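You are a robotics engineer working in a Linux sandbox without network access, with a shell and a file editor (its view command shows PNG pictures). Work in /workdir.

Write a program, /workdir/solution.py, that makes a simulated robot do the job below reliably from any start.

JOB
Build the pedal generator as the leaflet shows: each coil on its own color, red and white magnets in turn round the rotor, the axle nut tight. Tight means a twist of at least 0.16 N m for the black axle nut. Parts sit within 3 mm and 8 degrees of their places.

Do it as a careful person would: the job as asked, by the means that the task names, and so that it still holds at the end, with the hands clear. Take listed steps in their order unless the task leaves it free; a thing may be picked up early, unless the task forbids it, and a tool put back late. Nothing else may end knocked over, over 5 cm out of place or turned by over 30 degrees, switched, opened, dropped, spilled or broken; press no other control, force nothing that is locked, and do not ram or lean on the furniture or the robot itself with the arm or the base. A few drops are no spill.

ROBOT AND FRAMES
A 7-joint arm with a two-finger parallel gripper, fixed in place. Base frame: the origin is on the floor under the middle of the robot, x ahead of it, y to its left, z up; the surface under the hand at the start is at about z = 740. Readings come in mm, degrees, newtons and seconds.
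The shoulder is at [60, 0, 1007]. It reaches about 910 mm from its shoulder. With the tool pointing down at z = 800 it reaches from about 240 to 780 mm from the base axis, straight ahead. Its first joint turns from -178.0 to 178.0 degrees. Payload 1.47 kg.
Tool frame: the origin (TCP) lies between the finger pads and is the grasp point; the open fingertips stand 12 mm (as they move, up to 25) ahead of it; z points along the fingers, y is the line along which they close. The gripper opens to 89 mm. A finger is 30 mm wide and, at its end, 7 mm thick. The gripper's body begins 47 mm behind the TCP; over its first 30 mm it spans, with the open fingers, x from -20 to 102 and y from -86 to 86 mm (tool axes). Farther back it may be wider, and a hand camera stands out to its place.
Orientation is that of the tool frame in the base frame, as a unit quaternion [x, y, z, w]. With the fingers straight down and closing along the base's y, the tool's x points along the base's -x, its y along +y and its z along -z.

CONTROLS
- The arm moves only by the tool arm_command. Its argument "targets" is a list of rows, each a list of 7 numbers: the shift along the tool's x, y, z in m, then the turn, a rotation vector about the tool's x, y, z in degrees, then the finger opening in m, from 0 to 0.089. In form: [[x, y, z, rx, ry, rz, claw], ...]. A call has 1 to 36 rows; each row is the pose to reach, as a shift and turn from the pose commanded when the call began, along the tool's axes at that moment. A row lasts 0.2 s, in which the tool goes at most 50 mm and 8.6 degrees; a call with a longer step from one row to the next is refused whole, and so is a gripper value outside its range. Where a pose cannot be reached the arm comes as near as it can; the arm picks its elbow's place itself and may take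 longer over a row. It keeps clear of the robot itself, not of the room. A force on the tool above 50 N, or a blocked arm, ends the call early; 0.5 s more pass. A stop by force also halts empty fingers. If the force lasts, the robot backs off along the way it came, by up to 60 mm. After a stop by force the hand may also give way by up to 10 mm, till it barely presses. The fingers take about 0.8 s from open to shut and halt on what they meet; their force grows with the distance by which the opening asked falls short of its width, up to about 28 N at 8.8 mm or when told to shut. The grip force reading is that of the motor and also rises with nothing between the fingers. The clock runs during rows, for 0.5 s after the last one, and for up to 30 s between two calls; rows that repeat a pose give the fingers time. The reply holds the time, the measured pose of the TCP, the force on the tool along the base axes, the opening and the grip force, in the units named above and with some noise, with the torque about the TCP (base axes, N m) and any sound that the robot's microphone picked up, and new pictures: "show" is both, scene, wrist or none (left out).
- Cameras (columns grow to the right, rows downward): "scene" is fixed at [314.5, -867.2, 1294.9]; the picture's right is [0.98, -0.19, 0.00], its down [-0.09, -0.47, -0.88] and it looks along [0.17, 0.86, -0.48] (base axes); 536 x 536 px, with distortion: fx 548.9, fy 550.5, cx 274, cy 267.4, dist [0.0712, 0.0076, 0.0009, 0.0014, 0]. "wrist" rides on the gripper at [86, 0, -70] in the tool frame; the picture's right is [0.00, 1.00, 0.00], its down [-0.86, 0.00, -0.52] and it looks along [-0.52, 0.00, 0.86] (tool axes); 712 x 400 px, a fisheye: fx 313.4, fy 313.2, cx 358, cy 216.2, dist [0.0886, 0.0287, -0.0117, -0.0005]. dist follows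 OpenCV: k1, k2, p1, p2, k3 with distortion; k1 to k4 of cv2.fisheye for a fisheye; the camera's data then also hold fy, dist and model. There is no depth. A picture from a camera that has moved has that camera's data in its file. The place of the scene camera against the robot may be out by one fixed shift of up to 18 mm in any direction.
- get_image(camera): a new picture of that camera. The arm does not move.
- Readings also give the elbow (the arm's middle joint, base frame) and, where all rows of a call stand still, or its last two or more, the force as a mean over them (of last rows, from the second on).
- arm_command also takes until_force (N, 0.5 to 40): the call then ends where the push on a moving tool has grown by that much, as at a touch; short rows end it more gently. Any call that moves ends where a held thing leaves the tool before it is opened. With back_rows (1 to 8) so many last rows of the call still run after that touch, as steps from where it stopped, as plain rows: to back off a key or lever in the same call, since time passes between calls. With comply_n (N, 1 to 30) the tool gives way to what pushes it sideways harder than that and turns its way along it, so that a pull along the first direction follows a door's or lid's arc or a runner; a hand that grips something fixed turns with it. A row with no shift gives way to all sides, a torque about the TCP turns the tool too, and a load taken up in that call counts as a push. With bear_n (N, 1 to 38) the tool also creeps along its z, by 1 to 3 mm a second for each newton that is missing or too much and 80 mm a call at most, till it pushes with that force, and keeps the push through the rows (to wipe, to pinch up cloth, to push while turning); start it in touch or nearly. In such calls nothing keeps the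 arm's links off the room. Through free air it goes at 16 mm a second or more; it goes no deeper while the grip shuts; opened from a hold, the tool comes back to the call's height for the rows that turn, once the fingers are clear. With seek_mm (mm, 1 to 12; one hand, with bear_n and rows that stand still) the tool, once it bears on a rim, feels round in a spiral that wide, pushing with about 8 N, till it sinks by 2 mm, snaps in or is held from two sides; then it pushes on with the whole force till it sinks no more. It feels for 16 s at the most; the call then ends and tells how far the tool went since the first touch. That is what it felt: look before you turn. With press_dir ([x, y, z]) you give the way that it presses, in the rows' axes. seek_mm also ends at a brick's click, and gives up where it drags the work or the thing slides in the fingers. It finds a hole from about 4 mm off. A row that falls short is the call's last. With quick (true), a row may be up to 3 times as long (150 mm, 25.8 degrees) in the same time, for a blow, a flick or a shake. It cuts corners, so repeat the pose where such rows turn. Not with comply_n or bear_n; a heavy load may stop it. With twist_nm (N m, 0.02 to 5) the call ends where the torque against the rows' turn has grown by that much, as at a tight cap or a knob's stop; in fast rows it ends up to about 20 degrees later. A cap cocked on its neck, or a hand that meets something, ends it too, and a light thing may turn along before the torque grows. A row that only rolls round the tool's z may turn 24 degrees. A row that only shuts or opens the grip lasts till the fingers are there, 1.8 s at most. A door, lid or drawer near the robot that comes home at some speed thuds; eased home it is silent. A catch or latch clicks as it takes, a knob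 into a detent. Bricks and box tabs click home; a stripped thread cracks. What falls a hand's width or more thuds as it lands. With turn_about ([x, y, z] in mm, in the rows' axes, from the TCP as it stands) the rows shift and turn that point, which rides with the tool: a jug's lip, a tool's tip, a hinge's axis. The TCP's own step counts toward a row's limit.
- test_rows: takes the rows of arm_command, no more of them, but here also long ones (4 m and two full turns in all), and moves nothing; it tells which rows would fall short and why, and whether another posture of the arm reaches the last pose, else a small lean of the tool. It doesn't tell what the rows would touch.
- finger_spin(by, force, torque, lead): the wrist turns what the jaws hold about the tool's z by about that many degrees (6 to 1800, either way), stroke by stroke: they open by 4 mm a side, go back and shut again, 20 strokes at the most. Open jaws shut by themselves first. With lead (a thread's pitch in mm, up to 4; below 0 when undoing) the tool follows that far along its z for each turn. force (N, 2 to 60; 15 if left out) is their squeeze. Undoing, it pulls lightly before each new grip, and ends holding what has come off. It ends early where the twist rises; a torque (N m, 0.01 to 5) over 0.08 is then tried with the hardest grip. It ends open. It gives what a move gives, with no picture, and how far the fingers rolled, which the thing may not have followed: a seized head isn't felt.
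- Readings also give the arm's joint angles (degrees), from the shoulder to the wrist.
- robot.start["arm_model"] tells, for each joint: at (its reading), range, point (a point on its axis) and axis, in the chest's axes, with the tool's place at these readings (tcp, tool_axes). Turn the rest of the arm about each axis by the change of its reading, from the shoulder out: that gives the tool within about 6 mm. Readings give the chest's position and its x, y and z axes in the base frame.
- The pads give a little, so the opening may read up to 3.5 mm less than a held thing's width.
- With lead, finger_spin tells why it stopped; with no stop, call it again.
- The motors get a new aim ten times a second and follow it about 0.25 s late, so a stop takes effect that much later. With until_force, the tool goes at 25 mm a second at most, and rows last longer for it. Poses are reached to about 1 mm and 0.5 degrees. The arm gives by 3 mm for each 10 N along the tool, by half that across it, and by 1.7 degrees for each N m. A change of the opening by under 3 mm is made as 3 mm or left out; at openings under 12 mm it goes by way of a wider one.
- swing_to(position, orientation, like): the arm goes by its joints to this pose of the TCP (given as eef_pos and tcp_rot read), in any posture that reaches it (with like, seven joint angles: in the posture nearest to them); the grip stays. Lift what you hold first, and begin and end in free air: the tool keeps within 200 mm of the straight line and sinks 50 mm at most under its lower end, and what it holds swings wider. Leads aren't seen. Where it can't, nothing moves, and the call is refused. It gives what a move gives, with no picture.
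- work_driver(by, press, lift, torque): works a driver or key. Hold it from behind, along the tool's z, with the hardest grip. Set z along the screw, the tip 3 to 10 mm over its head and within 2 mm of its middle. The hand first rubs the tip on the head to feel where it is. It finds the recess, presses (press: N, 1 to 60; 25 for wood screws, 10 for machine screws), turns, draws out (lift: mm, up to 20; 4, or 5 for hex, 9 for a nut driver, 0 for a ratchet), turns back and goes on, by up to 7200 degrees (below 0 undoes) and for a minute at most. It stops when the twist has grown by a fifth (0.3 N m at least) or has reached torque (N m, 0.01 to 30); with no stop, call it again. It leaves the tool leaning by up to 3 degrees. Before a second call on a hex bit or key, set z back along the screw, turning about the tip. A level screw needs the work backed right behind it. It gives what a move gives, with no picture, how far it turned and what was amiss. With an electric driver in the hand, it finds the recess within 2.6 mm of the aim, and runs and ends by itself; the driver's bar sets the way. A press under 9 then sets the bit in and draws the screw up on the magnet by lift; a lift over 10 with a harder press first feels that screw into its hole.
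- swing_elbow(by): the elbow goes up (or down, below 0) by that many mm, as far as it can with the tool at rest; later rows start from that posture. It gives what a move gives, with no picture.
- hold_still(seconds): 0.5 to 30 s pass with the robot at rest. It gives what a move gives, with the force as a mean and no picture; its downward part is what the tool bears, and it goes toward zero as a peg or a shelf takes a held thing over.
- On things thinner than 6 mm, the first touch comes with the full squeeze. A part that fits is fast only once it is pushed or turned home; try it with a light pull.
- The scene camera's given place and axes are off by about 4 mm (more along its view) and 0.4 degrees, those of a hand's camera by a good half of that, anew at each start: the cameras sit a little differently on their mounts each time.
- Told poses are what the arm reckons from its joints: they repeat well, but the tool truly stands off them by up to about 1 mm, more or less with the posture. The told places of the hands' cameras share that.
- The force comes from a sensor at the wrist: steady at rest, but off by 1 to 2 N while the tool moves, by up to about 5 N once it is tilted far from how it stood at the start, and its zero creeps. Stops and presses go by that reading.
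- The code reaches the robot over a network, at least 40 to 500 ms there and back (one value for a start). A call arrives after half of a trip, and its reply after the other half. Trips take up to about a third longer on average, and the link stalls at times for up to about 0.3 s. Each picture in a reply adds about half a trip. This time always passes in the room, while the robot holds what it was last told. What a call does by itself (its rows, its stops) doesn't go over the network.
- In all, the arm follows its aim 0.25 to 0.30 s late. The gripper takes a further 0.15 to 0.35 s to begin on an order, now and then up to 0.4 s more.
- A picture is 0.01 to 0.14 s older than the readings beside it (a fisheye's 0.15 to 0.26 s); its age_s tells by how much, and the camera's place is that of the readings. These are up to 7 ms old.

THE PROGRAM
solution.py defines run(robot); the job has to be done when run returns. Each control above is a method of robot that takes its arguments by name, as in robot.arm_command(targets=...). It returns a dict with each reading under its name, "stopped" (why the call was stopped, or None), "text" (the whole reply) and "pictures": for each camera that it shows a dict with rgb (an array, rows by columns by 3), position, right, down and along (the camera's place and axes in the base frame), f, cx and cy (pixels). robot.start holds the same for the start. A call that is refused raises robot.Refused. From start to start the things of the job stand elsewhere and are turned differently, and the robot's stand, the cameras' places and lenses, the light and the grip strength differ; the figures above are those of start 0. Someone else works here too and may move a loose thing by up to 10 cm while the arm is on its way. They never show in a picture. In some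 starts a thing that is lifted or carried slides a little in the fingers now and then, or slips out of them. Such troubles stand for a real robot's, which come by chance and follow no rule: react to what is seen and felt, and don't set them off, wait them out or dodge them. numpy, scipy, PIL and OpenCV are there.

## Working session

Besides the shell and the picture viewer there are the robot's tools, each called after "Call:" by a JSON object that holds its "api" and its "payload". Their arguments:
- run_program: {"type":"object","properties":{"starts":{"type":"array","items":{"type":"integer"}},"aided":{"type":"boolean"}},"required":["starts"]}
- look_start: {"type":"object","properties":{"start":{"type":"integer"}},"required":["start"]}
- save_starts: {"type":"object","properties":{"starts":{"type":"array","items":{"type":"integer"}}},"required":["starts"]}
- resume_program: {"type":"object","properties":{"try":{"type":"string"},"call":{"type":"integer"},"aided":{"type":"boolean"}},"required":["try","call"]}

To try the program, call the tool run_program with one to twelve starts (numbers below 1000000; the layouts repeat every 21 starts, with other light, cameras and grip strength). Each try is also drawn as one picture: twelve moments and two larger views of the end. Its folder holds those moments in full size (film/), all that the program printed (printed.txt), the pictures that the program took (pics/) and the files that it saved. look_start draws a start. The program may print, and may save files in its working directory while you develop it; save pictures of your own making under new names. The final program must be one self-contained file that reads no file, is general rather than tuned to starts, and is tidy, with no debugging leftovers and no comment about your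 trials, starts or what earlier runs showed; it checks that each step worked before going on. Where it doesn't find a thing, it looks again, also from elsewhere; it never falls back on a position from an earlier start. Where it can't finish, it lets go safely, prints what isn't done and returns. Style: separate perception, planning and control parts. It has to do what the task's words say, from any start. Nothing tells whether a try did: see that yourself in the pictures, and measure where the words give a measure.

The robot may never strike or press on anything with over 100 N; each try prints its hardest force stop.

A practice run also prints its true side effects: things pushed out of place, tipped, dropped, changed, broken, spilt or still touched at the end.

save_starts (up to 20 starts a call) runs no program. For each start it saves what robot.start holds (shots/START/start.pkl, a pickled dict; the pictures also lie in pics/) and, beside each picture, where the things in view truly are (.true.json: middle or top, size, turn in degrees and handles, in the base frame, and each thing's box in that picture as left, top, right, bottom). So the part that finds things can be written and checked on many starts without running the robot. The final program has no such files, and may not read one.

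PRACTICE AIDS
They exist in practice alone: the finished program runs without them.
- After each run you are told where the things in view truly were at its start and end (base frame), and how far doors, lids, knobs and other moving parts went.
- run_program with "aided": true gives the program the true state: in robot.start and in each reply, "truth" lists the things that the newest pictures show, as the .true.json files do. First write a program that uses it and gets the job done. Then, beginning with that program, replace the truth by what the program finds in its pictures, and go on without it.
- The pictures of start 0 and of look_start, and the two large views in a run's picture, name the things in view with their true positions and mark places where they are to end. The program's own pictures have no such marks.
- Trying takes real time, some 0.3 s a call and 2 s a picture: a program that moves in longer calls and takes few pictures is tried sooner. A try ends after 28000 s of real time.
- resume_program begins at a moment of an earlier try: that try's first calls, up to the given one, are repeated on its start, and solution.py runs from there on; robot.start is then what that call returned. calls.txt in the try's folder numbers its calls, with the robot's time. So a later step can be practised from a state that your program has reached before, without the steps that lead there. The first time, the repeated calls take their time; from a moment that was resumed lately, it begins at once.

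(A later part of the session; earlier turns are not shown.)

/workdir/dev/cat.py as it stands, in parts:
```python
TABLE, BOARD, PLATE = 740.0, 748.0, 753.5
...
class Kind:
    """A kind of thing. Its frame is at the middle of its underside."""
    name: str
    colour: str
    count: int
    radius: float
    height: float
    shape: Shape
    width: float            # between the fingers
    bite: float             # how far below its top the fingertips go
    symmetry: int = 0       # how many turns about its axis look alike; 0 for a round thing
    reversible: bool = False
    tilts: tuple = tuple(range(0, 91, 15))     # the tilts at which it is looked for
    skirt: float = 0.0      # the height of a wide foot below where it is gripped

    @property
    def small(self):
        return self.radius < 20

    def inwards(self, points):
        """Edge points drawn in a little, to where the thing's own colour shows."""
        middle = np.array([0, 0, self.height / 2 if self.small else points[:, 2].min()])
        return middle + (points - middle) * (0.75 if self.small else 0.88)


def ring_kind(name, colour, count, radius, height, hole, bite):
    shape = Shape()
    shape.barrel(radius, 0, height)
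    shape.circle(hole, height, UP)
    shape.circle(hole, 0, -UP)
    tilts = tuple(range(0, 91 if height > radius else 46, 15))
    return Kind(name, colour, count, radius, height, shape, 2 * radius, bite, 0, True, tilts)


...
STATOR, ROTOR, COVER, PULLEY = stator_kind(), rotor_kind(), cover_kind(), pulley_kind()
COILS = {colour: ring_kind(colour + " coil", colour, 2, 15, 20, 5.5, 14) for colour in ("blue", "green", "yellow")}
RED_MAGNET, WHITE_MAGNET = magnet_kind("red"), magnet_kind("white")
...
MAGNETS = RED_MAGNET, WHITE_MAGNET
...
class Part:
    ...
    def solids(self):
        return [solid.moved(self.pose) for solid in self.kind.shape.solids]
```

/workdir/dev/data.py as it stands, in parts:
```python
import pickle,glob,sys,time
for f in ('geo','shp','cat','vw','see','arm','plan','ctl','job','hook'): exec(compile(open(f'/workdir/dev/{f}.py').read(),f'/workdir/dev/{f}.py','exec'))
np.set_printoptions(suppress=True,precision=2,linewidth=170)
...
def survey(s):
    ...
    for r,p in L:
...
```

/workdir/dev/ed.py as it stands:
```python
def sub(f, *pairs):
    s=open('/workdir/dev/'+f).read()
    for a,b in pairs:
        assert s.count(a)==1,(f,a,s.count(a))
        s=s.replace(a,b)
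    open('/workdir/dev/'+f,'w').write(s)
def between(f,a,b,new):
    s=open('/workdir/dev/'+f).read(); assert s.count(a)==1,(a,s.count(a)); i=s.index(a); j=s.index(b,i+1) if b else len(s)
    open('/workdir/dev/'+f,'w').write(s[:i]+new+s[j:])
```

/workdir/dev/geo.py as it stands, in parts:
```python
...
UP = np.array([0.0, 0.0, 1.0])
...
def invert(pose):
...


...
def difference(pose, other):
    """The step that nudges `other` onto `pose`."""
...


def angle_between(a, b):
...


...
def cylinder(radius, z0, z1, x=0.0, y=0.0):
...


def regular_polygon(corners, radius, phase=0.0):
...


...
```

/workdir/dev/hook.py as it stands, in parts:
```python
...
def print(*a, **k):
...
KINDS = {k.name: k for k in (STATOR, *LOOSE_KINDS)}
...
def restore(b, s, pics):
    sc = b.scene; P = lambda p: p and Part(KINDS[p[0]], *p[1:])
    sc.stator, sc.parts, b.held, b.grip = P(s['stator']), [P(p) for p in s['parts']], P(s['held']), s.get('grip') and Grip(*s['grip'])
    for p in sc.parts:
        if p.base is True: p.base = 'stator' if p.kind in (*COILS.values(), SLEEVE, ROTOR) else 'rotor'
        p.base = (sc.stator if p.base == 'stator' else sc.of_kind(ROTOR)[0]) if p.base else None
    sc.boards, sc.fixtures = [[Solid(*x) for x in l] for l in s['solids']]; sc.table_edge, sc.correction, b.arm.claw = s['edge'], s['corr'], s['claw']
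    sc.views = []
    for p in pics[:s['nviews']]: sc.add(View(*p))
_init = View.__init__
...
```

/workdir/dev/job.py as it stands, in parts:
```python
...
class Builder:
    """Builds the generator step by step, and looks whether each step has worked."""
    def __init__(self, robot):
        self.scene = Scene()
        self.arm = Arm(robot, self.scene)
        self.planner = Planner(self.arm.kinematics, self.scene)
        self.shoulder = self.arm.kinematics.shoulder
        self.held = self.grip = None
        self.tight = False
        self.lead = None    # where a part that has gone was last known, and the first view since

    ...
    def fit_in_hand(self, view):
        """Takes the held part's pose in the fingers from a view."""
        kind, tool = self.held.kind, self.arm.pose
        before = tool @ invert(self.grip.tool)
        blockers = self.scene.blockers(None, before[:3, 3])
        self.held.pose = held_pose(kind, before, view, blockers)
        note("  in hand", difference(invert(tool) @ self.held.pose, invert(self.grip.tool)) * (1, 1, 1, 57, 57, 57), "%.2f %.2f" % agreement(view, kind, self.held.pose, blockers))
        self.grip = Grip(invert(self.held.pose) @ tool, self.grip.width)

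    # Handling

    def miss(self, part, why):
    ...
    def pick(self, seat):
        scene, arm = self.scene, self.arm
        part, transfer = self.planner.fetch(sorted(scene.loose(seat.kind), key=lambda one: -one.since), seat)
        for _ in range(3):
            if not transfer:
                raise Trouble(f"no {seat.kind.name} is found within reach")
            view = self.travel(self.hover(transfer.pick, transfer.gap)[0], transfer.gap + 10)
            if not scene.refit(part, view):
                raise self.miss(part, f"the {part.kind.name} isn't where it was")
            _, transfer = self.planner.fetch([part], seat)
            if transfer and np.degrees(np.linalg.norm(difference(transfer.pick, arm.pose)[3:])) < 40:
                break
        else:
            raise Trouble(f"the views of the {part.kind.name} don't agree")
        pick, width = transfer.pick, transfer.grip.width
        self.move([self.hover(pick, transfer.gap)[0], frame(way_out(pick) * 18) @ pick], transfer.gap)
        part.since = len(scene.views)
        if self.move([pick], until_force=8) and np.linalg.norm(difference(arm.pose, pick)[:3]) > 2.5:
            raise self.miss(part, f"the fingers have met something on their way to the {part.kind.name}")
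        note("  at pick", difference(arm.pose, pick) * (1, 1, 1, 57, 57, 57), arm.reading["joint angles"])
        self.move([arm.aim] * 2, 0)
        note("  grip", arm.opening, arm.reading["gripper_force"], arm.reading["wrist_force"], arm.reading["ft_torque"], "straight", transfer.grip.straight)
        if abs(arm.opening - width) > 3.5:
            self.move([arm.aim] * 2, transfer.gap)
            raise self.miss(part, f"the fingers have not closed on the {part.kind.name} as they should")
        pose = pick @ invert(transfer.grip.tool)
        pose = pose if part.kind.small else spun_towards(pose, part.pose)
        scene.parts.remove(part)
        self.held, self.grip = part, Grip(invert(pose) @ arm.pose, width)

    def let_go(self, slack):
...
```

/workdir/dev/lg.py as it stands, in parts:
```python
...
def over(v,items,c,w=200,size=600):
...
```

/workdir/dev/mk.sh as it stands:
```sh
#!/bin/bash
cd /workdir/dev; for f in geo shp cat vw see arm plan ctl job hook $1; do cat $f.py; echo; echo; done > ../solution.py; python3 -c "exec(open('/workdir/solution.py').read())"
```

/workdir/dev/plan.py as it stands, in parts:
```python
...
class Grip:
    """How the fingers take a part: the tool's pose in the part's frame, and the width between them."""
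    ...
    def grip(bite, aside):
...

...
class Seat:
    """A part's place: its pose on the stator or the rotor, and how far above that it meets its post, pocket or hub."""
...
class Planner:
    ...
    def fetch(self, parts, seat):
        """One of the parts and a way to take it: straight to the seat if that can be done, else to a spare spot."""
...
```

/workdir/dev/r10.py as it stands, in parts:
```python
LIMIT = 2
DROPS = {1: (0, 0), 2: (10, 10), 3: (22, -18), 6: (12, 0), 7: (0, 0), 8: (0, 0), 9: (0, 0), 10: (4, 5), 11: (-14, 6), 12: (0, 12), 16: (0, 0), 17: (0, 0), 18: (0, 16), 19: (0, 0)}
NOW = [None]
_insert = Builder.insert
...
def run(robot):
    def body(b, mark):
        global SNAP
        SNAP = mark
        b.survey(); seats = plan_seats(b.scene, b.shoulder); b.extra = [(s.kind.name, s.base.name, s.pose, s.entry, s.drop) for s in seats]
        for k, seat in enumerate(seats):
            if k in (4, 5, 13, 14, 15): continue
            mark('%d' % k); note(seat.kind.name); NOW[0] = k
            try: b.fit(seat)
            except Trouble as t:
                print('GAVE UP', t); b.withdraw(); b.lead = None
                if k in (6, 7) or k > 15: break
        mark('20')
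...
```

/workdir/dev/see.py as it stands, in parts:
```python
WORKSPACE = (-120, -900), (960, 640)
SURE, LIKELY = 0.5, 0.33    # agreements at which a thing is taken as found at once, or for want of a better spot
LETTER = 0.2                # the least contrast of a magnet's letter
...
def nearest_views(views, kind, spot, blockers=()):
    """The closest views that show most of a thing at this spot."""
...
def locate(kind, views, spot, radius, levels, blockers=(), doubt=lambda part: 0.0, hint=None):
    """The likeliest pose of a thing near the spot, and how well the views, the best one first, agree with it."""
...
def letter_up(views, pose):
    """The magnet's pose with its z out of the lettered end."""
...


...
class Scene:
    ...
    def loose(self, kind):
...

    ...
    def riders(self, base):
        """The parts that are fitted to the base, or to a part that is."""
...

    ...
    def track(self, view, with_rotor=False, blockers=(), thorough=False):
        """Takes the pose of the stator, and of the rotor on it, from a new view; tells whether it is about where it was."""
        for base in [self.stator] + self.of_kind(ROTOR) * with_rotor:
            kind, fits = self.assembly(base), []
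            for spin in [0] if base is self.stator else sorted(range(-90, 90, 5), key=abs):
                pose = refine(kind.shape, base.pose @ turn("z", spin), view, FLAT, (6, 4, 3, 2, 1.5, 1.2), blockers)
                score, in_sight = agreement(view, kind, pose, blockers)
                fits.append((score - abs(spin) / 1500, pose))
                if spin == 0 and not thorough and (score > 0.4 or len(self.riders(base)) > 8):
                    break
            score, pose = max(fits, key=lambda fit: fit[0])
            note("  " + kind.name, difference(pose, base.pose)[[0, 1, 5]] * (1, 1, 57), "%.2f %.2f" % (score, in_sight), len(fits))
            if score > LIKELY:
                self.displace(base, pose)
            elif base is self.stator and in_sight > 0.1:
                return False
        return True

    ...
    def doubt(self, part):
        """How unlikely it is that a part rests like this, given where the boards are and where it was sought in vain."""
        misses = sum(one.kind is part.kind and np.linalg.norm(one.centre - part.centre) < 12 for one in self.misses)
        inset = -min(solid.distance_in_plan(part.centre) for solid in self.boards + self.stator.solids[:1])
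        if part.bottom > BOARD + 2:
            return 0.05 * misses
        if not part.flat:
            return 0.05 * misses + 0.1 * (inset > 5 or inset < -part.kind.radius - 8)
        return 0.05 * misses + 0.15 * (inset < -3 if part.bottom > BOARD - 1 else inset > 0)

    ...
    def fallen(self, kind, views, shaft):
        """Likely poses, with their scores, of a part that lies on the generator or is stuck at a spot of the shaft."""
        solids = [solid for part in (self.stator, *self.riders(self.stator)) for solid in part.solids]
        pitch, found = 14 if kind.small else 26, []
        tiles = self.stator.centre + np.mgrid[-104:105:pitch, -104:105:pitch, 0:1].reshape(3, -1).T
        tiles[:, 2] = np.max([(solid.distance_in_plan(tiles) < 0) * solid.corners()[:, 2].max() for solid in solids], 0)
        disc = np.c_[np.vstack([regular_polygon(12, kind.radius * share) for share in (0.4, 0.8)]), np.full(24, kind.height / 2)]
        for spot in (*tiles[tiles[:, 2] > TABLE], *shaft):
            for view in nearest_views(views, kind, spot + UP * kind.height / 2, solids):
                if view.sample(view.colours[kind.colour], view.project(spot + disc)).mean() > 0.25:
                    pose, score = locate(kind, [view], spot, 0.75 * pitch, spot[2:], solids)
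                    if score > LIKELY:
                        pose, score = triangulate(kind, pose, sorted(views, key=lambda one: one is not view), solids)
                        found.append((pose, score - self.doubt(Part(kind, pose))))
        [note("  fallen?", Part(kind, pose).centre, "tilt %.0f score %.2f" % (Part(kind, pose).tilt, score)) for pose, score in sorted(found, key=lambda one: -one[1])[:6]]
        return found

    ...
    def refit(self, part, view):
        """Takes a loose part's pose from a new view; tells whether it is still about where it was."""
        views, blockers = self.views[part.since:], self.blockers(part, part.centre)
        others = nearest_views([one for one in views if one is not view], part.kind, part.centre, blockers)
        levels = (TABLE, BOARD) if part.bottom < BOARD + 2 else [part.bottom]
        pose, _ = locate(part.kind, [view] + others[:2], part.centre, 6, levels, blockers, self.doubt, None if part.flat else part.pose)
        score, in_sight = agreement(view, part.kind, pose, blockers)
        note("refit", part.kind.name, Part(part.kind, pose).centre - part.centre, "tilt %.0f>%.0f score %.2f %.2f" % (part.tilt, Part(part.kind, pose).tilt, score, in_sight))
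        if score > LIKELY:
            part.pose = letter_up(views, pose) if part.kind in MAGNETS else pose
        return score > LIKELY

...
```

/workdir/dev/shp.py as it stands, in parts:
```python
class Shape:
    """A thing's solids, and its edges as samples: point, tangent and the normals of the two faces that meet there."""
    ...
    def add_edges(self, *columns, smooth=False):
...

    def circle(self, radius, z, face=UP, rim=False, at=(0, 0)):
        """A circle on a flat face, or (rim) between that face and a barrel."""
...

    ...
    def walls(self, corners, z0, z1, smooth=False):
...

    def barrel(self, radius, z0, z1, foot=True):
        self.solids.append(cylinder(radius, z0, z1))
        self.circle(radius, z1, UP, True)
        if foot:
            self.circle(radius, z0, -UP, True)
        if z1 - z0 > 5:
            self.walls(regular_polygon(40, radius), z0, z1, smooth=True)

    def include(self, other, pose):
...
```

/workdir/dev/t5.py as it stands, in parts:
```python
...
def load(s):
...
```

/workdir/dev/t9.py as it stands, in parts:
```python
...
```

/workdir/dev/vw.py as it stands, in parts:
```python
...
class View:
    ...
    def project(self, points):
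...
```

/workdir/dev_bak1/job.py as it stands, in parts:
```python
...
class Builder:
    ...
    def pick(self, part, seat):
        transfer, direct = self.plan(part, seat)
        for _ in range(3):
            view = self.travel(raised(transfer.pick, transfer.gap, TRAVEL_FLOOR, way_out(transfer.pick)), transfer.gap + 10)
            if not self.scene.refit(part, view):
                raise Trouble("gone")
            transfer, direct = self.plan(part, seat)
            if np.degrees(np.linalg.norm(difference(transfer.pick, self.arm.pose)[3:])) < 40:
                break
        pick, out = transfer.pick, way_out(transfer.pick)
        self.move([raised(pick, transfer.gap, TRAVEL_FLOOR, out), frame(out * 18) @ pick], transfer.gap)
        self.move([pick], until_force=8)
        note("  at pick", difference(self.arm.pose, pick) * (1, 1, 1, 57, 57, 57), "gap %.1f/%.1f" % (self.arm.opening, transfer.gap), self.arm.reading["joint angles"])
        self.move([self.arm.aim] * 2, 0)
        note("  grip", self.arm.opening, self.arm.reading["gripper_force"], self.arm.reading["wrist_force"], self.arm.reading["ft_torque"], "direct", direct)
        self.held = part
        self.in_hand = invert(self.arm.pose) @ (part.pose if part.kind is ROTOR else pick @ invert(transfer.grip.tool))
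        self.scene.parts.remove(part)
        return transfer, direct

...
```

Call:
{"api": "resume_program", "payload": {"try": "026_start31", "call": 35, "aided": true}}

```text
start 31: the program ran to its end; ended at 633 s after 196 calls; force stops 0; side effects: none; picture: runs/027_start31/film.png
truly, at the start (base frame, mm): stator plate middle [542.0, -73.0, 794.0], turned -88.0 degrees; yellow coil middle [555.0, 185.0, 758.0], turned -90.0 degrees; green coil middle [656.0, 142.0, 758.0], turned 2.0 degrees; blue coil middle [630.0, 273.0, 758.0], turned 43.0 degrees; yellow coil middle [371.0, 129.0, 750.0], turned -163.0 degrees; green coil middle [426.0, 140.0, 750.0], turned -7.0 degrees; blue coil middle [501.0, 260.0, 758.0], turned -90.0 degrees; brass axle sleeve middle [452.0, 50.0, 751.0], turned -86.0 degrees; magnet rotor middle [741.0, 273.0, 772.0], turned -96.0 degrees; north magnet middle [566.0, -225.0, 756.0], turned -143.0 degrees; south magnet middle [627.0, -212.0, 756.0], turned -158.0 degrees; north magnet middle [706.0, -268.0, 756.0], turned 169.0 degrees; south magnet middle [493.0, -204.0, 753.0], turned -47.0 degrees; north magnet middle [508.0, -357.0, 756.0], turned 80.0 degrees; south magnet middle [364.0, -237.0, 748.0], turned -22.0 degrees; north magnet middle [351.0, -358.0, 748.0], turned -126.0 degrees
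truly, at the end (base frame, mm): 
55 149 !! Trying again: dropped.
83 212 !! Trying again: the yellow coil doesn't go into its place.
108 255 !! Trying again: the yellow coil doesn't go into its place.
108 255 !! GAVE UP the yellow coil could not be fitted
115 270 !! Trying again: dropped.
129 332 !! Trying again: the yellow coil isn't where it was.
168 447 !! Trying again: dropped.
205 578 !! Trying again: the sleeve doesn't go into its place.
230 631 !! Trying again: the sleeve doesn't go into its place.
230 631 !! GAVE UP the sleeve could not be fitted
```

```bash
cd /workdir; grep -v "truth-\|  slide\|at pick\|  stator \[" runs/027_start31/notes.txt | sed 's/  */ /g' | cut -c1-210
```

```text
35 0 == 1
35 0 blue coil
38 101 seated [-0. -0.08 2.21 0.05 -0.02 0.01] 0.16 1.00
38 101 seated [ 0.01 -0.01 -0.53 0.01 -0. 0. ] 0.22 0.67
38 101 seated [ 0.01 -0.02 -1. 0.01 0. -0. ] 0.14 0.46
38 101 fallen? [581.28 -52.94 776.57] tilt 27 score 0.53
38 101 fallen? [581.37 -52.95 776.49] tilt 26 score 0.52
38 101 fallen? [581.31 -53.02 776.48] tilt 26 score 0.52
38 101 fallen? [581.28 -53.01 776.49] tilt 26 score 0.52
38 101 fallen? [581.31 -53.01 776.48] tilt 26 score 0.52
38 101 fallen? [581.33 -52.9 776.49] tilt 27 score 0.52
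38 101 found blue coil [581.28 -52.94 776.57] tilt 27 score 0.53
38 101 search False 10 s [(array([581.3, -52.9, 776.6]), 27)] [('blue coil', [582.0, -53.0, 777.0], 29)]
39 116 refit blue coil [-0.01 -0.51 -0.05] tilt 27>28 score 0.59 1.00
42 124 grip 29.9 27.6 [-0.1 0.7 0.6] [-0.02 0.09 0.03] straight True
43 126 in hand [-0.48 0.44 -0.05 0.13 0.84 -0.02] 0.35 1.00
46 131 down False [-0.63 -0.77 -0.09 -0.4 0.12 0. ] [-4.5 -2. 7.1] [-0.02 0.11 -0.01]
48 134 move None [-0.09 -0.15 -2.79 0.48 -0.16 -0. ] [-65.6 44.4 75.5 106.4 -46.9 69. 9.2]
48 134 seated [ 0.02 -0.04 -0.82 0.08 0.01 -0. ] 0.61 0.66
48 134 == 2
48 134 yellow coil
50 138 refit yellow coil [ 0.73 0.73 -0. ] tilt 0>0 score 0.67 1.00
53 144 grip 29.6 27.8 [ 0.2 -0.2 0. ] [0.03 0.02 0. ] straight True
55 149 == drop2
55 149 !! Trying again: dropped.
58 156 seated [-0.05 -0.03 -1.58 0.02 -0.03 -0. ] 0.08 0.70
58 156 seated [-0.03 0. 0.85 -0. -0.03 0. ] 0.12 1.00
58 156 seated [ 0. -0.01 0.21 0.02 0.01 -0. ] 0.18 0.43
58 156 fallen? [541.52 -96.57 762.46] tilt 2 score 0.54
58 156 fallen? [541.41 -96.47 762.6 ] tilt 1 score 0.54
58 156 fallen? [541.43 -96.46 762.64] tilt 2 score 0.54
58 156 fallen? [541.41 -96.4 762.65] tilt 2 score 0.54
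58 156 fallen? [541.46 -96.56 762.43] tilt 1 score 0.53
58 156 fallen? [541.44 -96.57 762.46] tilt 2 score 0.53
58 156 found yellow coil [541.52 -96.57 762.46] tilt 2 score 0.54
58 156 search False 12 s [(array([541.5, -96.6, 762.5]), 2)] [('yellow coil', [542.0, -96.0, 763.0], 0)]
59 172 refit yellow coil [-0.58 0.13 -0. ] tilt 0>0 score 0.61 1.00
62 178 grip 29.6 28.4 [ 0.2 -0.6 0. ] [ 0.08 0.04 -0.01] straight True
63 181 in hand [-0.65 0.54 -0.17 -0.02 0.63 0. ] 0.50 1.00
66 185 STOP: stopped in row 1: the force on the tool changed by as much as was asked; the commanded pose now lies on the row's line, as far along as the tool got
66 185 down True [ 1.36 -0.51 18.33 0.09 0.09 0.16] [ 0.6 -0.3 -0.8] [0.03 0.08 0. ]
67 187 in hand [-0.2 0.03 -0.11 -0. 0.05 0. ] 0.25 1.00
69 189 down True [ 0.38 -0.62 16.93 -0.11 -0.07 -0. ] [0.6 0. 0. ] [-0.06 0.04 0. ]
70 191 in hand [-0.24 -0.08 -0.07 -0.01 -0.01 0. ] 0.23 1.00
72 194 down True [ 1.14 -0.96 16.72 -0.02 -0.14 -0. ] [ 0.7 -0.5 0.5] [0.02 0.12 0. ]
73 195 in hand [-0.58 0.02 -0.16 0.02 0.13 0.01] 0.23 1.00
75 198 down True [ 1.03 -1.4 16.67 -0.23 -0.41 -0.16] [-0.1 -0.3 0.6] [0.01 0.06 0.01]
76 200 in hand [-0.24 0.06 -0.25 0.02 -0.23 0. ] 0.27 1.00
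78 202 down True [ 0.73 -1.16 16.47 0.32 0.06 0. ] [-0.1 -0.6 0.8] [0.04 0.05 0. ]
79 206 in hand [-0.22 -0.08 -0.08 0. -0.6 0. ] 0.29 1.00
81 209 STOP: stopped in row 4: the force on the tool changed by as much as was asked; the commanded pose now lies on the row's line, as far along as the tool got
81 209 set down True [-0.29 0.87 2.64]
83 212 !! Trying again: the yellow coil doesn't go into its place.
84 214 refit yellow coil [-0.08 -1.03 -2.66] tilt 0>0 score 0.62 1.00
87 220 grip 29.6 28.6 [ 0.4 -0.1 0.3] [0.02 0.06 0.01] straight True
88 223 in hand [-0.9 1.27 -0.34 0.05 0.54 -0. ] 0.42 1.00
91 227 down True [ 0.78 0.21 18.5 0.21 0.04 0. ] [ 0.4 0. -0.8] [0. 0.06 0. ]
92 229 in hand [-0.69 -0.1 -0.41 0.03 0.02 0. ] 0.29 1.00
94 232 down True [ 0.95 -1.09 16.52 0.18 0.01 0. ] [ 0.4 -0.4 -0.8] [0.04 0.05 0.01]
95 233 in hand [-0.22 0.12 -0.26 -0.01 -0.36 -0.01] 0.27 1.00
97 236 down True [ 0.48 -0.42 17.21 -0.09 -0.3 0.16] [ 0.2 -0.4 0.2] [0.05 0.08 0. ]
98 238 in hand [-0.17 -0.08 -0.2 -0.02 -0.48 -0.01] 0.27 1.00
100 240 down True [ 0.28 -0.95 16.86 -0.1 0.05 -0. ] [ 0.6 -0.6 0.2] [0.03 0.06 0. ]
101 242 in hand [ -0.32 0.01 -1.42 -0.01 -13.54 -0.05] 0.43 1.00
103 245 down True [ 0.48 -0.04 19.96 -0.07 -0.09 -0.18] [ 0. 0. -0.3] [ 0.01 0.01 -0.01]
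104 248 in hand [-0.17 -0.09 0.07 0.04 -0.46 -0.06] 0.34 1.00
106 252 STOP: stopped in row 5: the force on the tool changed by as much as was asked; the commanded pose now lies on the row's line, as far along as the tool got
106 252 set down True [-0.05 0.43 1.56]
108 255 !! Trying again: the yellow coil doesn't go into its place.
108 255 !! GAVE UP the yellow coil could not be fitted
109 256 == 3
109 256 yellow coil
110 259 refit yellow coil [ 0.12 -0.66 -1.55] tilt 0>0 score 0.65 1.00
113 264 grip 29.1 27.5 [ 0.5 -0.2 0. ] [0. 0.04 0. ] straight True
115 270 == drop3
115 270 !! Trying again: dropped.
118 277 seated [ 0.03 -0.01 0.07 0.02 0.03 0. ] 0.22 1.00
118 277 seated [ 0.02 -0.02 -1.19 0.02 0.03 0. ] 0.14 0.66
118 277 seated [ 0.07 -0.01 0.35 -0.01 0.07 -0. ] 0.15 0.69
118 277 fallen? [542.09 -96.02 763.63] tilt 2 score 0.56
118 277 fallen? [542.1 -96.15 763.75] tilt 2 score 0.55
118 277 fallen? [542.11 -96.18 763.73] tilt 2 score 0.55
118 277 fallen? [542.1 -96.14 763.69] tilt 2 score 0.55
118 277 fallen? [542.1 -96.09 763.63] tilt 2 score 0.55
118 277 fallen? [542.07 -96.11 763.68] tilt 2 score 0.55
127 314 found yellow coil [480.01 -9.36 768.93] tilt 91 score 0.44
127 314 search False 23 s [(array([541.5, -96.6, 762.5]), 2), (array([480. , -9.4, 768.9]), 91)] [('yellow coil', [481.0, -9.0, 768.0], 90), ('yellow coil', [542.0, -96.0, 763.0], 0)]
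128 325 refit yellow coil [ 0.69 1.07 -0.23] tilt 91>90 score 0.48 0.86
129 332 refit yellow coil [-0.8 -0.84 0. ] tilt 90>90 score 0.32 1.00
129 332 !! Trying again: the yellow coil isn't where it was.
132 341 seated [ 0.06 0.01 1.27 -0.02 0.07 0. ] 0.12 0.80
132 341 seated [ 0.02 -0.02 -0.98 0.02 0.02 -0. ] 0.12 0.66
132 341 seated [ 0.01 -0. -0.02 0.01 0.01 0. ] 0.23 1.00
132 341 fallen? [542.05 -96.13 763.88] tilt 1 score 0.44
132 341 fallen? [542.08 -96.37 763.84] tilt 0 score 0.44
132 341 fallen? [542.17 -96.13 764.27] tilt 1 score 0.43
132 341 fallen? [542.1 -96.13 763.94] tilt 1 score 0.43
132 341 fallen? [542.09 -96.41 763.83] tilt 0 score 0.43
132 341 fallen? [542.1 -96.29 763.96] tilt 0 score 0.43
141 381 found yellow coil [480.56 -9.69 771.9 ] tilt 91 score 0.35
141 381 search False 24 s [(array([541.5, -96.6, 762.5]), 2), (array([480.6, -9.7, 771.9]), 91)] [('yellow coil', [481.0, -9.0, 768.0], 90), ('yellow coil', [542.0, -96.0, 763.0], 0)]
142 393 refit yellow coil [-3.11 4.17 -0.1 ] tilt 91>90 score 0.38 0.72
145 399 grip 29.9 28.0 [-1. 0.7 1.8] [0.05 0.07 0.02] straight False
146 403 in hand [-2.08 1.07 5.24 -0.04 -3.41 0.31] 0.59 1.00
148 408 set down True [ 0.83 0.44 -0.8 ]
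151 414 refit yellow coil [ 1.72 1.91 -2.75] tilt 15>0 score 0.59 1.00
152 417 refit yellow coil [-0.05 -0.34 0. ] tilt 0>0 score 0.65 1.00
155 423 grip 29.9 28.4 [ 0.2 -0.4 -0.4] [0.06 0.03 0.01] straight True
156 426 in hand [-0.55 0.64 -0.13 0.01 0.58 -0. ] 0.52 1.00
159 430 down False [-0.41 -0.53 -0.56 0.01 -0.15 -0. ] [-3.1 -2.4 5.5] [0.05 0.22 0.02]
161 434 move None [ 0.56 0.4 -2.59 -0.05 0.08 -0. ] [-19. 8.6 16.5 121.9 -3.7 50. -62.2]
161 434 seated [ 0.15 -0.06 -0.79 0.02 0.15 -0.02] 0.60 0.66
161 434 == 6
161 434 sleeve
163 437 refit sleeve [0.54 0.19 0. ] tilt 0>0 score 0.66 1.00
166 443 grip 22.1 27.7 [ 0.4 -0.3 -0.6] [0.04 0.07 0.02] straight True
168 447 == drop6
168 447 !! Trying again: dropped.
171 454 seated [ 0.01 -0.01 -0.2 0. 0.01 -0. ] 0.06 0.51
171 454 seated [ 0.02 -0.05 -1.21 0.05 0.02 -0. ] 0.07 0.42
171 454 seated [ 0.03 -0.01 0.43 0.02 0.02 -0. ] 0.10 0.54
171 454 fallen? [536.28 -53.8 763.52] tilt 1 score 0.56
171 454 fallen? [536.3 -53.85 763.57] tilt 1 score 0.55
171 454 fallen? [536.5 -53.89 763.53] tilt 3 score 0.55
171 454 fallen? [536.38 -53.66 763.58] tilt 2 score 0.54
171 454 fallen? [536.28 -54.1 763.54] tilt 2 score 0.54
171 454 fallen? [536.88 -59.71 767.18] tilt 38 score 0.32
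171 454 found sleeve [536.28 -53.8 763.52] tilt 1 score 0.56
171 454 search False 20 s [(array([536.3, -53.8, 763.5]), 1)] [('yellow coil', [542.0, -96.0, 763.0], 0), ('brass axle sleeve', [536.0, -54.0, 764.0], 180)]
172 486 refit sleeve [ 0.26 -0.1 -0.24] tilt 1>0 score 0.65 0.80
175 509 grip 22.1 28.5 [-0.3 -0.7 0.2] [ 0.09 -0.02 0.05] straight False
176 512 in hand [-0.94 0.08 -0. 0.03 0.59 -0.01] 0.69 1.00
178 516 set down True [ 0.05 -0.19 0.01]
181 523 refit sleeve [-1.67 0.48 -0.01] tilt 0>0 score 0.60 1.00
184 528 grip 21.6 28.1 [ 0.4 -0.5 -0.5] [0.08 0.04 0.01] straight True
185 531 in hand [-0.35 0.25 -0.09 0.09 -0.26 -0.02] 0.43 1.00
188 539 STOP: stopped in row 2: the force on the tool changed by as much as was asked; the commanded pose now lies on the row's line, as far along as the tool got
188 539 down True [-0.01 -0.28 6.29 -0.05 0.07 -0. ] [-0.3 -0.4 0.3] [0.06 0.07 0.01]
189 540 in hand [-0.16 0.05 0.01 0.08 -0.59 -0. ] 0.43 1.00
191 546 down True [-0.05 0.45 6.18 -0.06 0.07 0.03] [ 0. -0.6 0.3] [0.09 0.06 0.01]
192 548 in hand [-0.28 -0.07 -0.04 0.1 -0.62 -0. ] 0.44 1.00
194 553 down True [-0.18 0.13 6.01 0.06 0.04 -0.03] [ 0. -0.5 0.6] [0.08 0.05 0.02]
195 555 in hand [-0.53 0.07 -0.18 0.09 -0.49 0. ] 0.44 1.00
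197 561 down True [-0.36 0.22 6.18 0.17 0.13 -0. ] [-0.4 -0.1 0.5] [0.07 0.07 0.01]
198 562 in hand [-0.45 0.04 -0.16 0.08 -0.69 0. ] 0.42 1.00
200 568 down True [-0.33 0.06 6.02 -0.21 -0.05 0. ] [-0.4 -0.2 0.6] [0.04 0.05 0.01]
201 571 in hand [-0.44 -0.08 0.09 -0.01 -0.35 0.01] 0.44 1.00
203 575 set down True [ 0.14 -0.07 -0.5 ]
205 578 !! Trying again: the sleeve doesn't go into its place.
206 580 refit sleeve [1.15 0.78 0.5 ] tilt 0>0 score 0.64 1.00
209 586 grip 21.6 27.8 [ 0.4 -0.6 -0.4] [0.06 0.05 0.02] straight True
210 589 in hand [-0.61 0.69 -0.32 0.07 -0.13 -0. ] 0.40 1.00
213 596 down True [ 0.1 -0.14 6.62 0.14 -0.18 -0. ] [-0.6 -0.6 0.3] [0.09 0.01 0.02]
214 598 in hand [-0.37 -0.07 0.1 0.04 0.64 -0. ] 0.39 1.00
216 603 down True [-0.48 0.03 5.92 -0.11 -0.1 0. ] [-0.3 -0.5 -0.8] [0.1 0.06 0.02]
217 605 in hand [-0.52 0.05 0.03 0.07 0.63 -0.01] 0.41 1.00
219 611 down True [-0.58 0.21 5.61 0.12 -0.07 -0. ] [-1.1 -0.4 0.3] [0.07 0.14 0.01]
220 612 in hand [-0.34 0.08 0.13 -0.01 0.68 0. ] 0.43 1.00
222 616 down True [ 0.37 -0.32 57.21 -0.22 -0.25 0.01] [ 2.1 -1.4 -1.7] [0.14 0.06 0.01]
223 618 in hand [-1.37 -0.13 -0.67 0.04 0.42 -0. ] 0.35 1.00
225 621 down True [-1.09 0.23 56.98 0.28 0.18 -0.01] [-1.6 0.1 -0.9] [ 0.1 0.06 -0.01]
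226 624 in hand [-1.2 0.04 -0.36 -0.02 0.58 0.01] 0.37 1.00
228 628 set down True [ 1.04 -0.04 -0.57]
230 631 !! Trying again: the sleeve doesn't go into its place.
230 631 !! GAVE UP the sleeve could not be fitted
231 632 == 20
```

View /workdir/runs/027_start31/film.png

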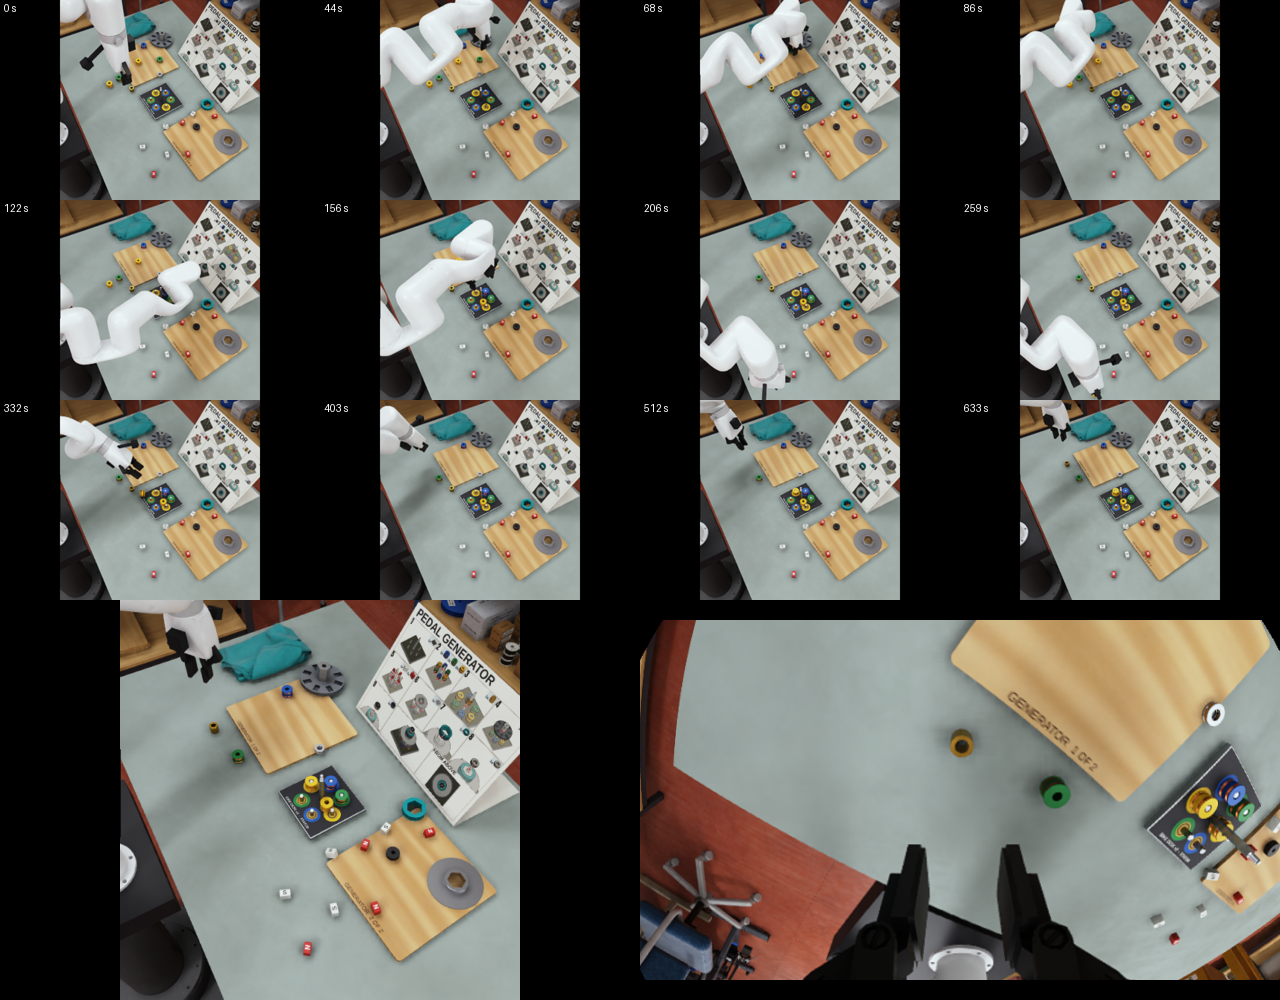

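```bash
cd /workdir/dev; python3 - <<'E'
from lg import *
L=pickle.load(open(glob.glob('/workdir/runs/027*/log.pkl')[0],'rb')); b=Builder(type('R',(),dict(start=L['start'])))
print({k:(s['n'],s['nviews']) for k,s in L['snaps'].items()})
restore(b,dict(L['snaps']['drop3'],nviews=len(L['pics'])),L['pics']); sc=b.scene
seats = [Seat(KINDS[n], KINDS[bn], *rest) for n, bn, *rest in L['extra']]
p=[p for p in sc.loose(COILS['yellow'])][0]; print(p.centre,p.tilt)
t=time.time(); part,tr=b.planner.fetch([p],seats[2]); print(time.time()-t, tr and (tr.grip.cost,tr.grip.straight,tr.gap,angle_between(tr.pick[:3,2],-UP)))
n=L['snaps']['drop3']['nviews']; c=np.array([481,-9,768.])
ims=[over(sc.views[k],[],sc.views[k].project(c),80,400) for k in (n,n+1,n+2,n+12,n+13,n+26)]
cv2.imwrite('/tmp/a.png',np.vstack([np.hstack(ims[:3]),np.hstack(ims[3:])])[...,::-1])
E
```

```text
{'1': (35, 19), '2': (48, 25), 'drop2': (55, 27), '3': (109, 46), 'drop3': (115, 48), '6': (161, 81), 'drop6': (168, 83), '20': (231, 105)}
[541.52 -96.57 762.46] 2.013852584415121
15.000205516815186 (np.float64(2.966666666666667), np.True_, 37, np.float64(2.013852584415302))
```

View /tmp/a.png

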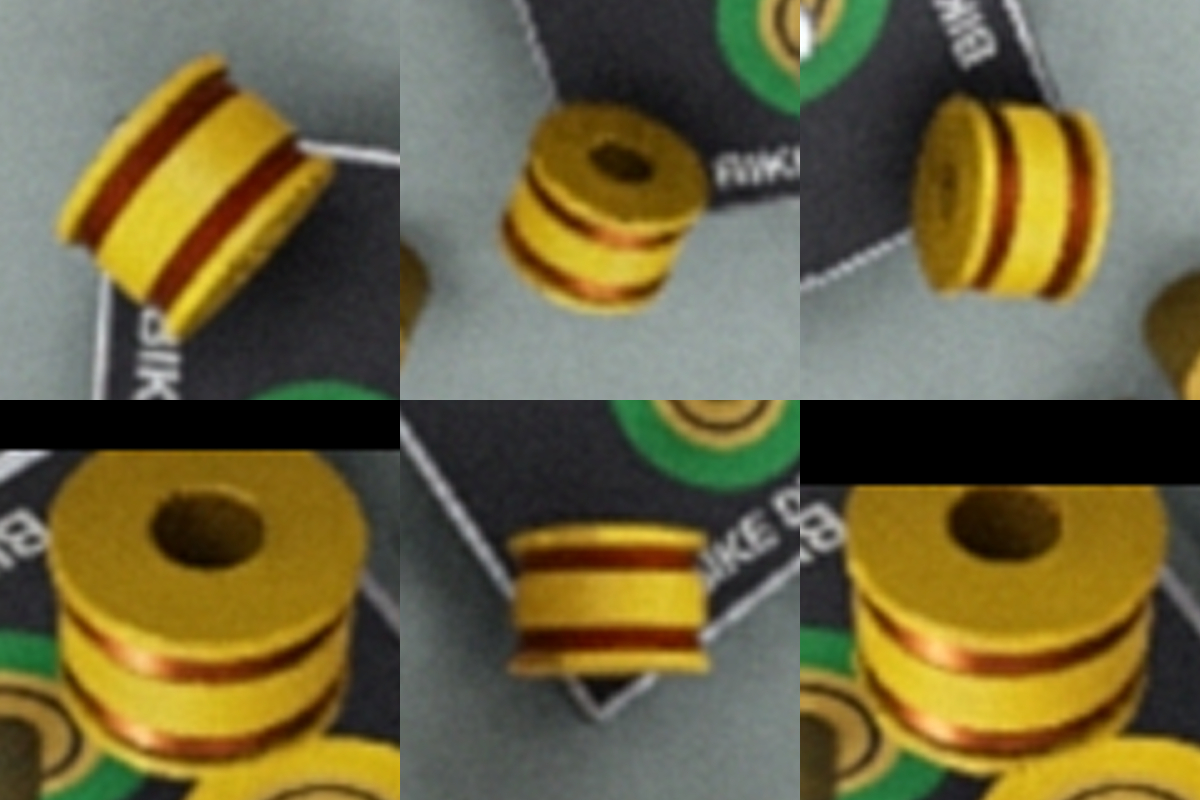

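```bash
cd /workdir/dev; python3 - <<'E'
from ed import *
sub('job.py',
("        self.held = self.grip = None\n","        self.held = self.grip = self.first_grip = None\n"),
("""        before = tool @ invert(self.grip.tool)
        blockers""","""        before = tool @ invert(self.first_grip.tool)
        blockers"""),
("""        self.grip = Grip(invert(self.held.pose) @ tool, self.grip.width)
""","""        self.grip = Grip(invert(self.held.pose) @ tool, self.grip.width)
        if np.linalg.norm(difference(self.held.pose, before)[:3]) > 3:
            self.first_grip = self.grip
"""),
("""        self.held, self.grip = part, Grip(invert(pose) @ arm.pose, width)
""","""        self.held = part
        self.grip = self.first_grip = Grip(invert(pose) @ arm.pose, width)
"""),
("""        part, transfer = self.planner.fetch(sorted(scene.loose(seat.kind), key=lambda one: -one.since), seat)
""","""        parts = sorted(scene.loose(seat.kind), key=lambda one: -one.since)
        part, transfer = self.planner.fetch([one for one in parts if one.astray] or parts, seat)
"""))
sub('hook.py',("    sc.views = []\n","    sc.views = []; b.first_grip = b.grip\n"))
sub('cat.py',("""    @property
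    def tilt(self):""",'''    @property
    def astray(self):
        """Whether it lies on the generator rather than on the table or a board."""
        return self.base is None and self.bottom > BOARD + 2

    @property
    def tilt(self):'''))
sub('see.py',("        if part.bottom > BOARD + 2:\n","        if part.astray:\n"),
("levels = (TABLE, BOARD) if part.bottom < BOARD + 2 else [part.bottom]","levels = [part.bottom] if part.astray else (TABLE, BOARD)"),
("solids = [solid for part in (self.stator, *self.riders(self.stator)) for solid in part.solids]","solids = [solid for part in (self.stator, *self.parts) if part.bottom > BOARD + 2 or part is self.stator for solid in part.solids]"),
("""        if score > LIKELY:
            part.pose = letter_up(views, pose) if part.kind in MAGNETS else pose
        return score > LIKELY
""","""        if score > FAINT:
            part.pose = letter_up(views, pose) if part.kind in MAGNETS else pose
        return score > FAINT
"""),
("SURE, LIKELY = 0.5, 0.33    # agreements at which a thing is taken as found at once, or for want of a better spot",
"SURE, LIKELY, FAINT = 0.5, 0.33, 0.26   # agreements: a thing is found at once, for want of a better spot, or is still there"))
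E
cat > t10.py <<'E'
from lg import *
def coil(colour, band=True):
    k=ring_kind(colour+' coil',colour,2,15,20,5.5,14)
    if band:
        s=Shape(); s.solids=k.shape.solids
        s.circle(15,20,UP,True); s.circle(15,0,-UP,True); s.circle(5.5,20,UP); s.circle(5.5,0,-UP); s.walls(regular_polygon(40,14.3),2,18,True)
        out=np.c_[regular_polygon(18,1),np.zeros(18)]
        if band>1:
          for r,z in ((14.3,6.2),(14.3,13.8)): s.add_edges(out*r+(0,0,z),np.cross(UP,out),out*0.3,out*0.3)
        k=replace(k,shape=s)
    return k
L=pickle.load(open(glob.glob('/workdir/runs/027*/log.pkl')[0],'rb')); b=Builder(type('R',(),dict(start=L['start'])))
restore(b,dict(L['snaps']['drop3'],nviews=len(L['pics'])),L['pics']); sc=b.scene
n=L['snaps']['drop3']['nviews']; c=np.array([481,-9,753.5])
for band in (0,1,2):
    k=coil('yellow',band); print('band',band)
    for j in (n,n+1,n+2,n+12,n+13,n+14,n+26):
        p,s=locate(k,[sc.views[j]],c,6,[753.5]); print('  ',Part(k,p).centre,'%.0f %.2f'%(Part(k,p).tilt,s),end='')
    print()
    for c2,col,lev in (((555,185,758),'yellow',748),((371,129,750),'yellow',740),((426,140,750),'green',740),((630,273,758),'blue',748)):
        k=coil(col,band); c2=np.array(c2,float); p,s=locate(k,nearest_views(sc.views[:10],k,c2),c2,12,(TABLE,BOARD)); print('  ',Part(k,p).centre-c2,'%.0f %.2f'%(Part(k,p).tilt,s),end='')
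    print()
E
python3 t10.py
```

```text
band 0
   [482.17  -8.75 769.3 ] 84 0.45   [479.94  -9.28 768.5 ] 90 0.40   [479.9   -9.15 768.5 ] 90 0.49   [480.89  -8.41 768.5 ] 90 0.48   [479.18 -10.5  768.5 ] 90 0.36   [479.95  -7.6  768.5 ] 90 0.54   [479.78  -8.09 768.5 ] 90 0.51
   [-0.38 -0.81 -0.  ] 0 0.58   [-0.92 -1.24 -0.  ] 0 0.59   [-0.76 -0.63 -0.  ] 0 0.60   [-0.46 -0.81 -0.  ] 0 0.68
band 1
   [481.23  -8.92 769.89] 81 0.48   [480.06  -9.14 768.49] 90 0.44   [479.96  -9.01 768.49] 90 0.53   [480.92  -8.41 768.49] 90 0.47   [479.64  -9.81 768.49] 90 0.39   [479.97  -7.56 768.49] 90 0.58   [479.93  -8.   768.49] 90 0.50
   [-0.43 -0.82 -0.  ] 0 0.60   [-0.92 -1.24 -0.  ] 0 0.63   [-0.76 -0.63 -0.  ] 0 0.62   [-0.46 -0.81 -0.  ] 0 0.70
band 2
   [480.64  -8.96 768.49] 90 0.67   [479.93  -9.12 768.49] 90 0.47   [479.97  -8.98 768.49] 90 0.57   [480.92  -8.42 768.49] 90 0.49   [479.51  -9.77 768.49] 90 0.47   [479.95  -7.6  768.49] 90 0.60   [479.94  -8.01 768.49] 90 0.52
   [-0.43 -0.82 -0.  ] 0 0.60   [-0.92 -1.24 -0.  ] 0 0.63   [-0.76 -0.63 -0.  ] 0 0.62   [-0.46 -0.81 -0.  ] 0 0.70
```

```bash
cd /workdir/dev; python3 - <<'E'
from ed import *
sub('shp.py',("""    def barrel(self, radius, z0, z1, foot=True):
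        self.solids.append(cylinder(radius, z0, z1))
        self.circle(radius, z1, UP, True)
        if foot:
            self.circle(radius, z0, -UP, True)
        if z1 - z0 > 5:
            self.walls(regular_polygon(40, radius), z0, z1, smooth=True)
""",'''    def band(self, radius, z):
        """A line round a barrel; its short normals make it count only where it is seen squarely."""
        out = np.c_[regular_polygon(18, 1), np.zeros(18)]
        self.add_edges(out * radius + (0, 0, z), np.cross(UP, out), 0.3 * out, 0.3 * out)

    def barrel(self, radius, z0, z1, foot=True, waist=0.0):
        self.solids.append(cylinder(radius, z0, z1))
        self.circle(radius, z1, UP, True)
        if foot:
            self.circle(radius, z0, -UP, True)
        if z1 - z0 > 5:
            self.walls(regular_polygon(40, radius - waist), z0, z1, smooth=True)
'''))
sub('cat.py',("""def ring_kind(name, colour, count, radius, height, hole, bite):
    shape = Shape()
    shape.barrel(radius, 0, height)
""","""def ring_kind(name, colour, count, radius, height, hole, bite, waist=0.0, bands=()):
    shape = Shape()
    shape.barrel(radius, 0, height, waist=waist)
    for z in bands:
        shape.band(radius - waist, z)
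"""),
("2, 15, 20, 5.5, 14) for","2, 15, 20, 5.5, 14, 0.7, (6.2, 13.8)) for"))
s=open('r10.py').read()
s=s.replace("DROPS = {1: (0, 0), 2: (10, 10), 3: (22, -18), 6: (12, 0), 7: (0, 0),","DROPS = {7: (0, 0),").replace("k in (4, 5, 13, 14, 15)","k in SKIP").replace("LIMIT = 2\n","LIMIT = 2\nSKIP = (1, 2, 3, 4, 5, 14, 15)\n").replace("12: (0, 12),","12: (0, 12), 13: (-8, -10),").replace(", 19: (0, 0)}","}").replace("if k in SKIP: continue","if k in SKIP or k == 19: continue")
open('r10.py','w').write(s)
E
python3 t9.py 027 3 6; ./mk.sh r10
```

```text
3 yellow coil 12 s
0 0   stator [ 0.22 -0.87  0.19] 0.69 1.00 1
0 0   fallen? [480.19  -9.12 769.03] tilt 91 score 0.55
0 0   fallen? [480.14  -9.09 769.01] tilt 88 score 0.55
0 0   fallen? [480.14  -9.09 768.94] tilt 91 score 0.55
0 0   fallen? [480.03  -9.   768.96] tilt 88 score 0.54
0 0   fallen? [480.09  -9.11 769.01] tilt 91 score 0.53
0 0   fallen? [482.44 -10.46 768.54] tilt 82 score 0.36
6 sleeve 18 s
0 0   stator [ 0.48 -0.25 -0.01] 0.73 1.00 1
0 0   fallen? [536.28 -53.8  763.52] tilt 1 score 0.56
0 0   fallen? [536.3  -53.85 763.57] tilt 1 score 0.55
0 0   fallen? [536.5  -53.89 763.53] tilt 3 score 0.55
0 0   fallen? [536.38 -53.66 763.58] tilt 2 score 0.54
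0 0   fallen? [536.28 -54.1  763.54] tilt 2 score 0.54
0 0   fallen? [536.88 -59.71 767.18] tilt 38 score 0.32
```

Call:
{"api": "run_program", "payload": {"starts": [31], "aided": true}}

```text
start 31: the program ran to its end; ended at 806 s after 297 calls; force stops 0; side effects: none; picture: runs/028_start31/film.png
truly, at the start (base frame, mm): stator plate middle [542.0, -73.0, 794.0], turned -88.0 degrees; yellow coil middle [555.0, 185.0, 758.0], turned -90.0 degrees; green coil middle [656.0, 142.0, 758.0], turned 2.0 degrees; blue coil middle [630.0, 273.0, 758.0], turned 43.0 degrees; yellow coil middle [371.0, 129.0, 750.0], turned -163.0 degrees; green coil middle [426.0, 140.0, 750.0], turned -7.0 degrees; blue coil middle [501.0, 260.0, 758.0], turned -90.0 degrees; brass axle sleeve middle [452.0, 50.0, 751.0], turned -86.0 degrees; magnet rotor middle [741.0, 273.0, 772.0], turned -96.0 degrees; north magnet middle [566.0, -225.0, 756.0], turned -143.0 degrees; south magnet middle [627.0, -212.0, 756.0], turned -158.0 degrees; north magnet middle [706.0, -268.0, 756.0], turned 169.0 degrees; south magnet middle [493.0, -204.0, 753.0], turned -47.0 degrees; north magnet middle [508.0, -357.0, 756.0], turned 80.0 degrees; south magnet middle [364.0, -237.0, 748.0], turned -22.0 degrees; north magnet middle [351.0, -358.0, 748.0], turned -126.0 degrees
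truly, at the end (base frame, mm): stator plate middle [542.0, -73.0, 794.0], turned -88.0 degrees; yellow coil middle [555.0, 185.0, 758.0], turned -90.0 degrees; yellow coil middle [371.0, 129.0, 750.0], turned -163.0 degrees; green coil middle [426.0, 140.0, 750.0], turned -7.0 degrees; magnet rotor middle [542.0, -73.0, 800.0], turned -170.0 degrees; north magnet middle [508.0, -357.0, 756.0], turned 80.0 degrees; south magnet middle [364.0, -237.0, 748.0], turned -22.0 degrees; south magnet middle [516.0, -111.0, 786.0], turned -125.0 degrees; steel keeper disc middle [543.0, -73.0, 802.0], turned -110.0 degrees; teal drive pulley middle [543.0, -73.0, 817.0], turned -170.0 degrees; thrust bearing middle [542.0, -73.0, 830.0], turned -133.0 degrees; black axle nut middle [607.0, -272.0, 755.0], turned 48.0 degrees; coil kit board middle [595.0, 185.0, 744.0], turned -90.0 degrees; magnet kit board middle [611.0, -330.0, 744.0], turned -86.0 degrees; pedal generator leaflet middle [865.0, -65.0, 873.0], turned -90.0 degrees
45 115 !! Trying again: dropped.
54 136 !! Trying again: dropped.
83 213 !! Trying again: dropped.
117 313 !! Trying again: dropped.
137 366 !! Trying again: dropped.
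157 439 !! Trying again: dropped.
195 546 !! Trying again: dropped.
223 636 !! Trying again: the fingers have not closed on the cover as they should.
251 701 !! Trying again: dropped.
260 723 !! Trying again: dropped.
284 780 !! Trying again: dropped.
```

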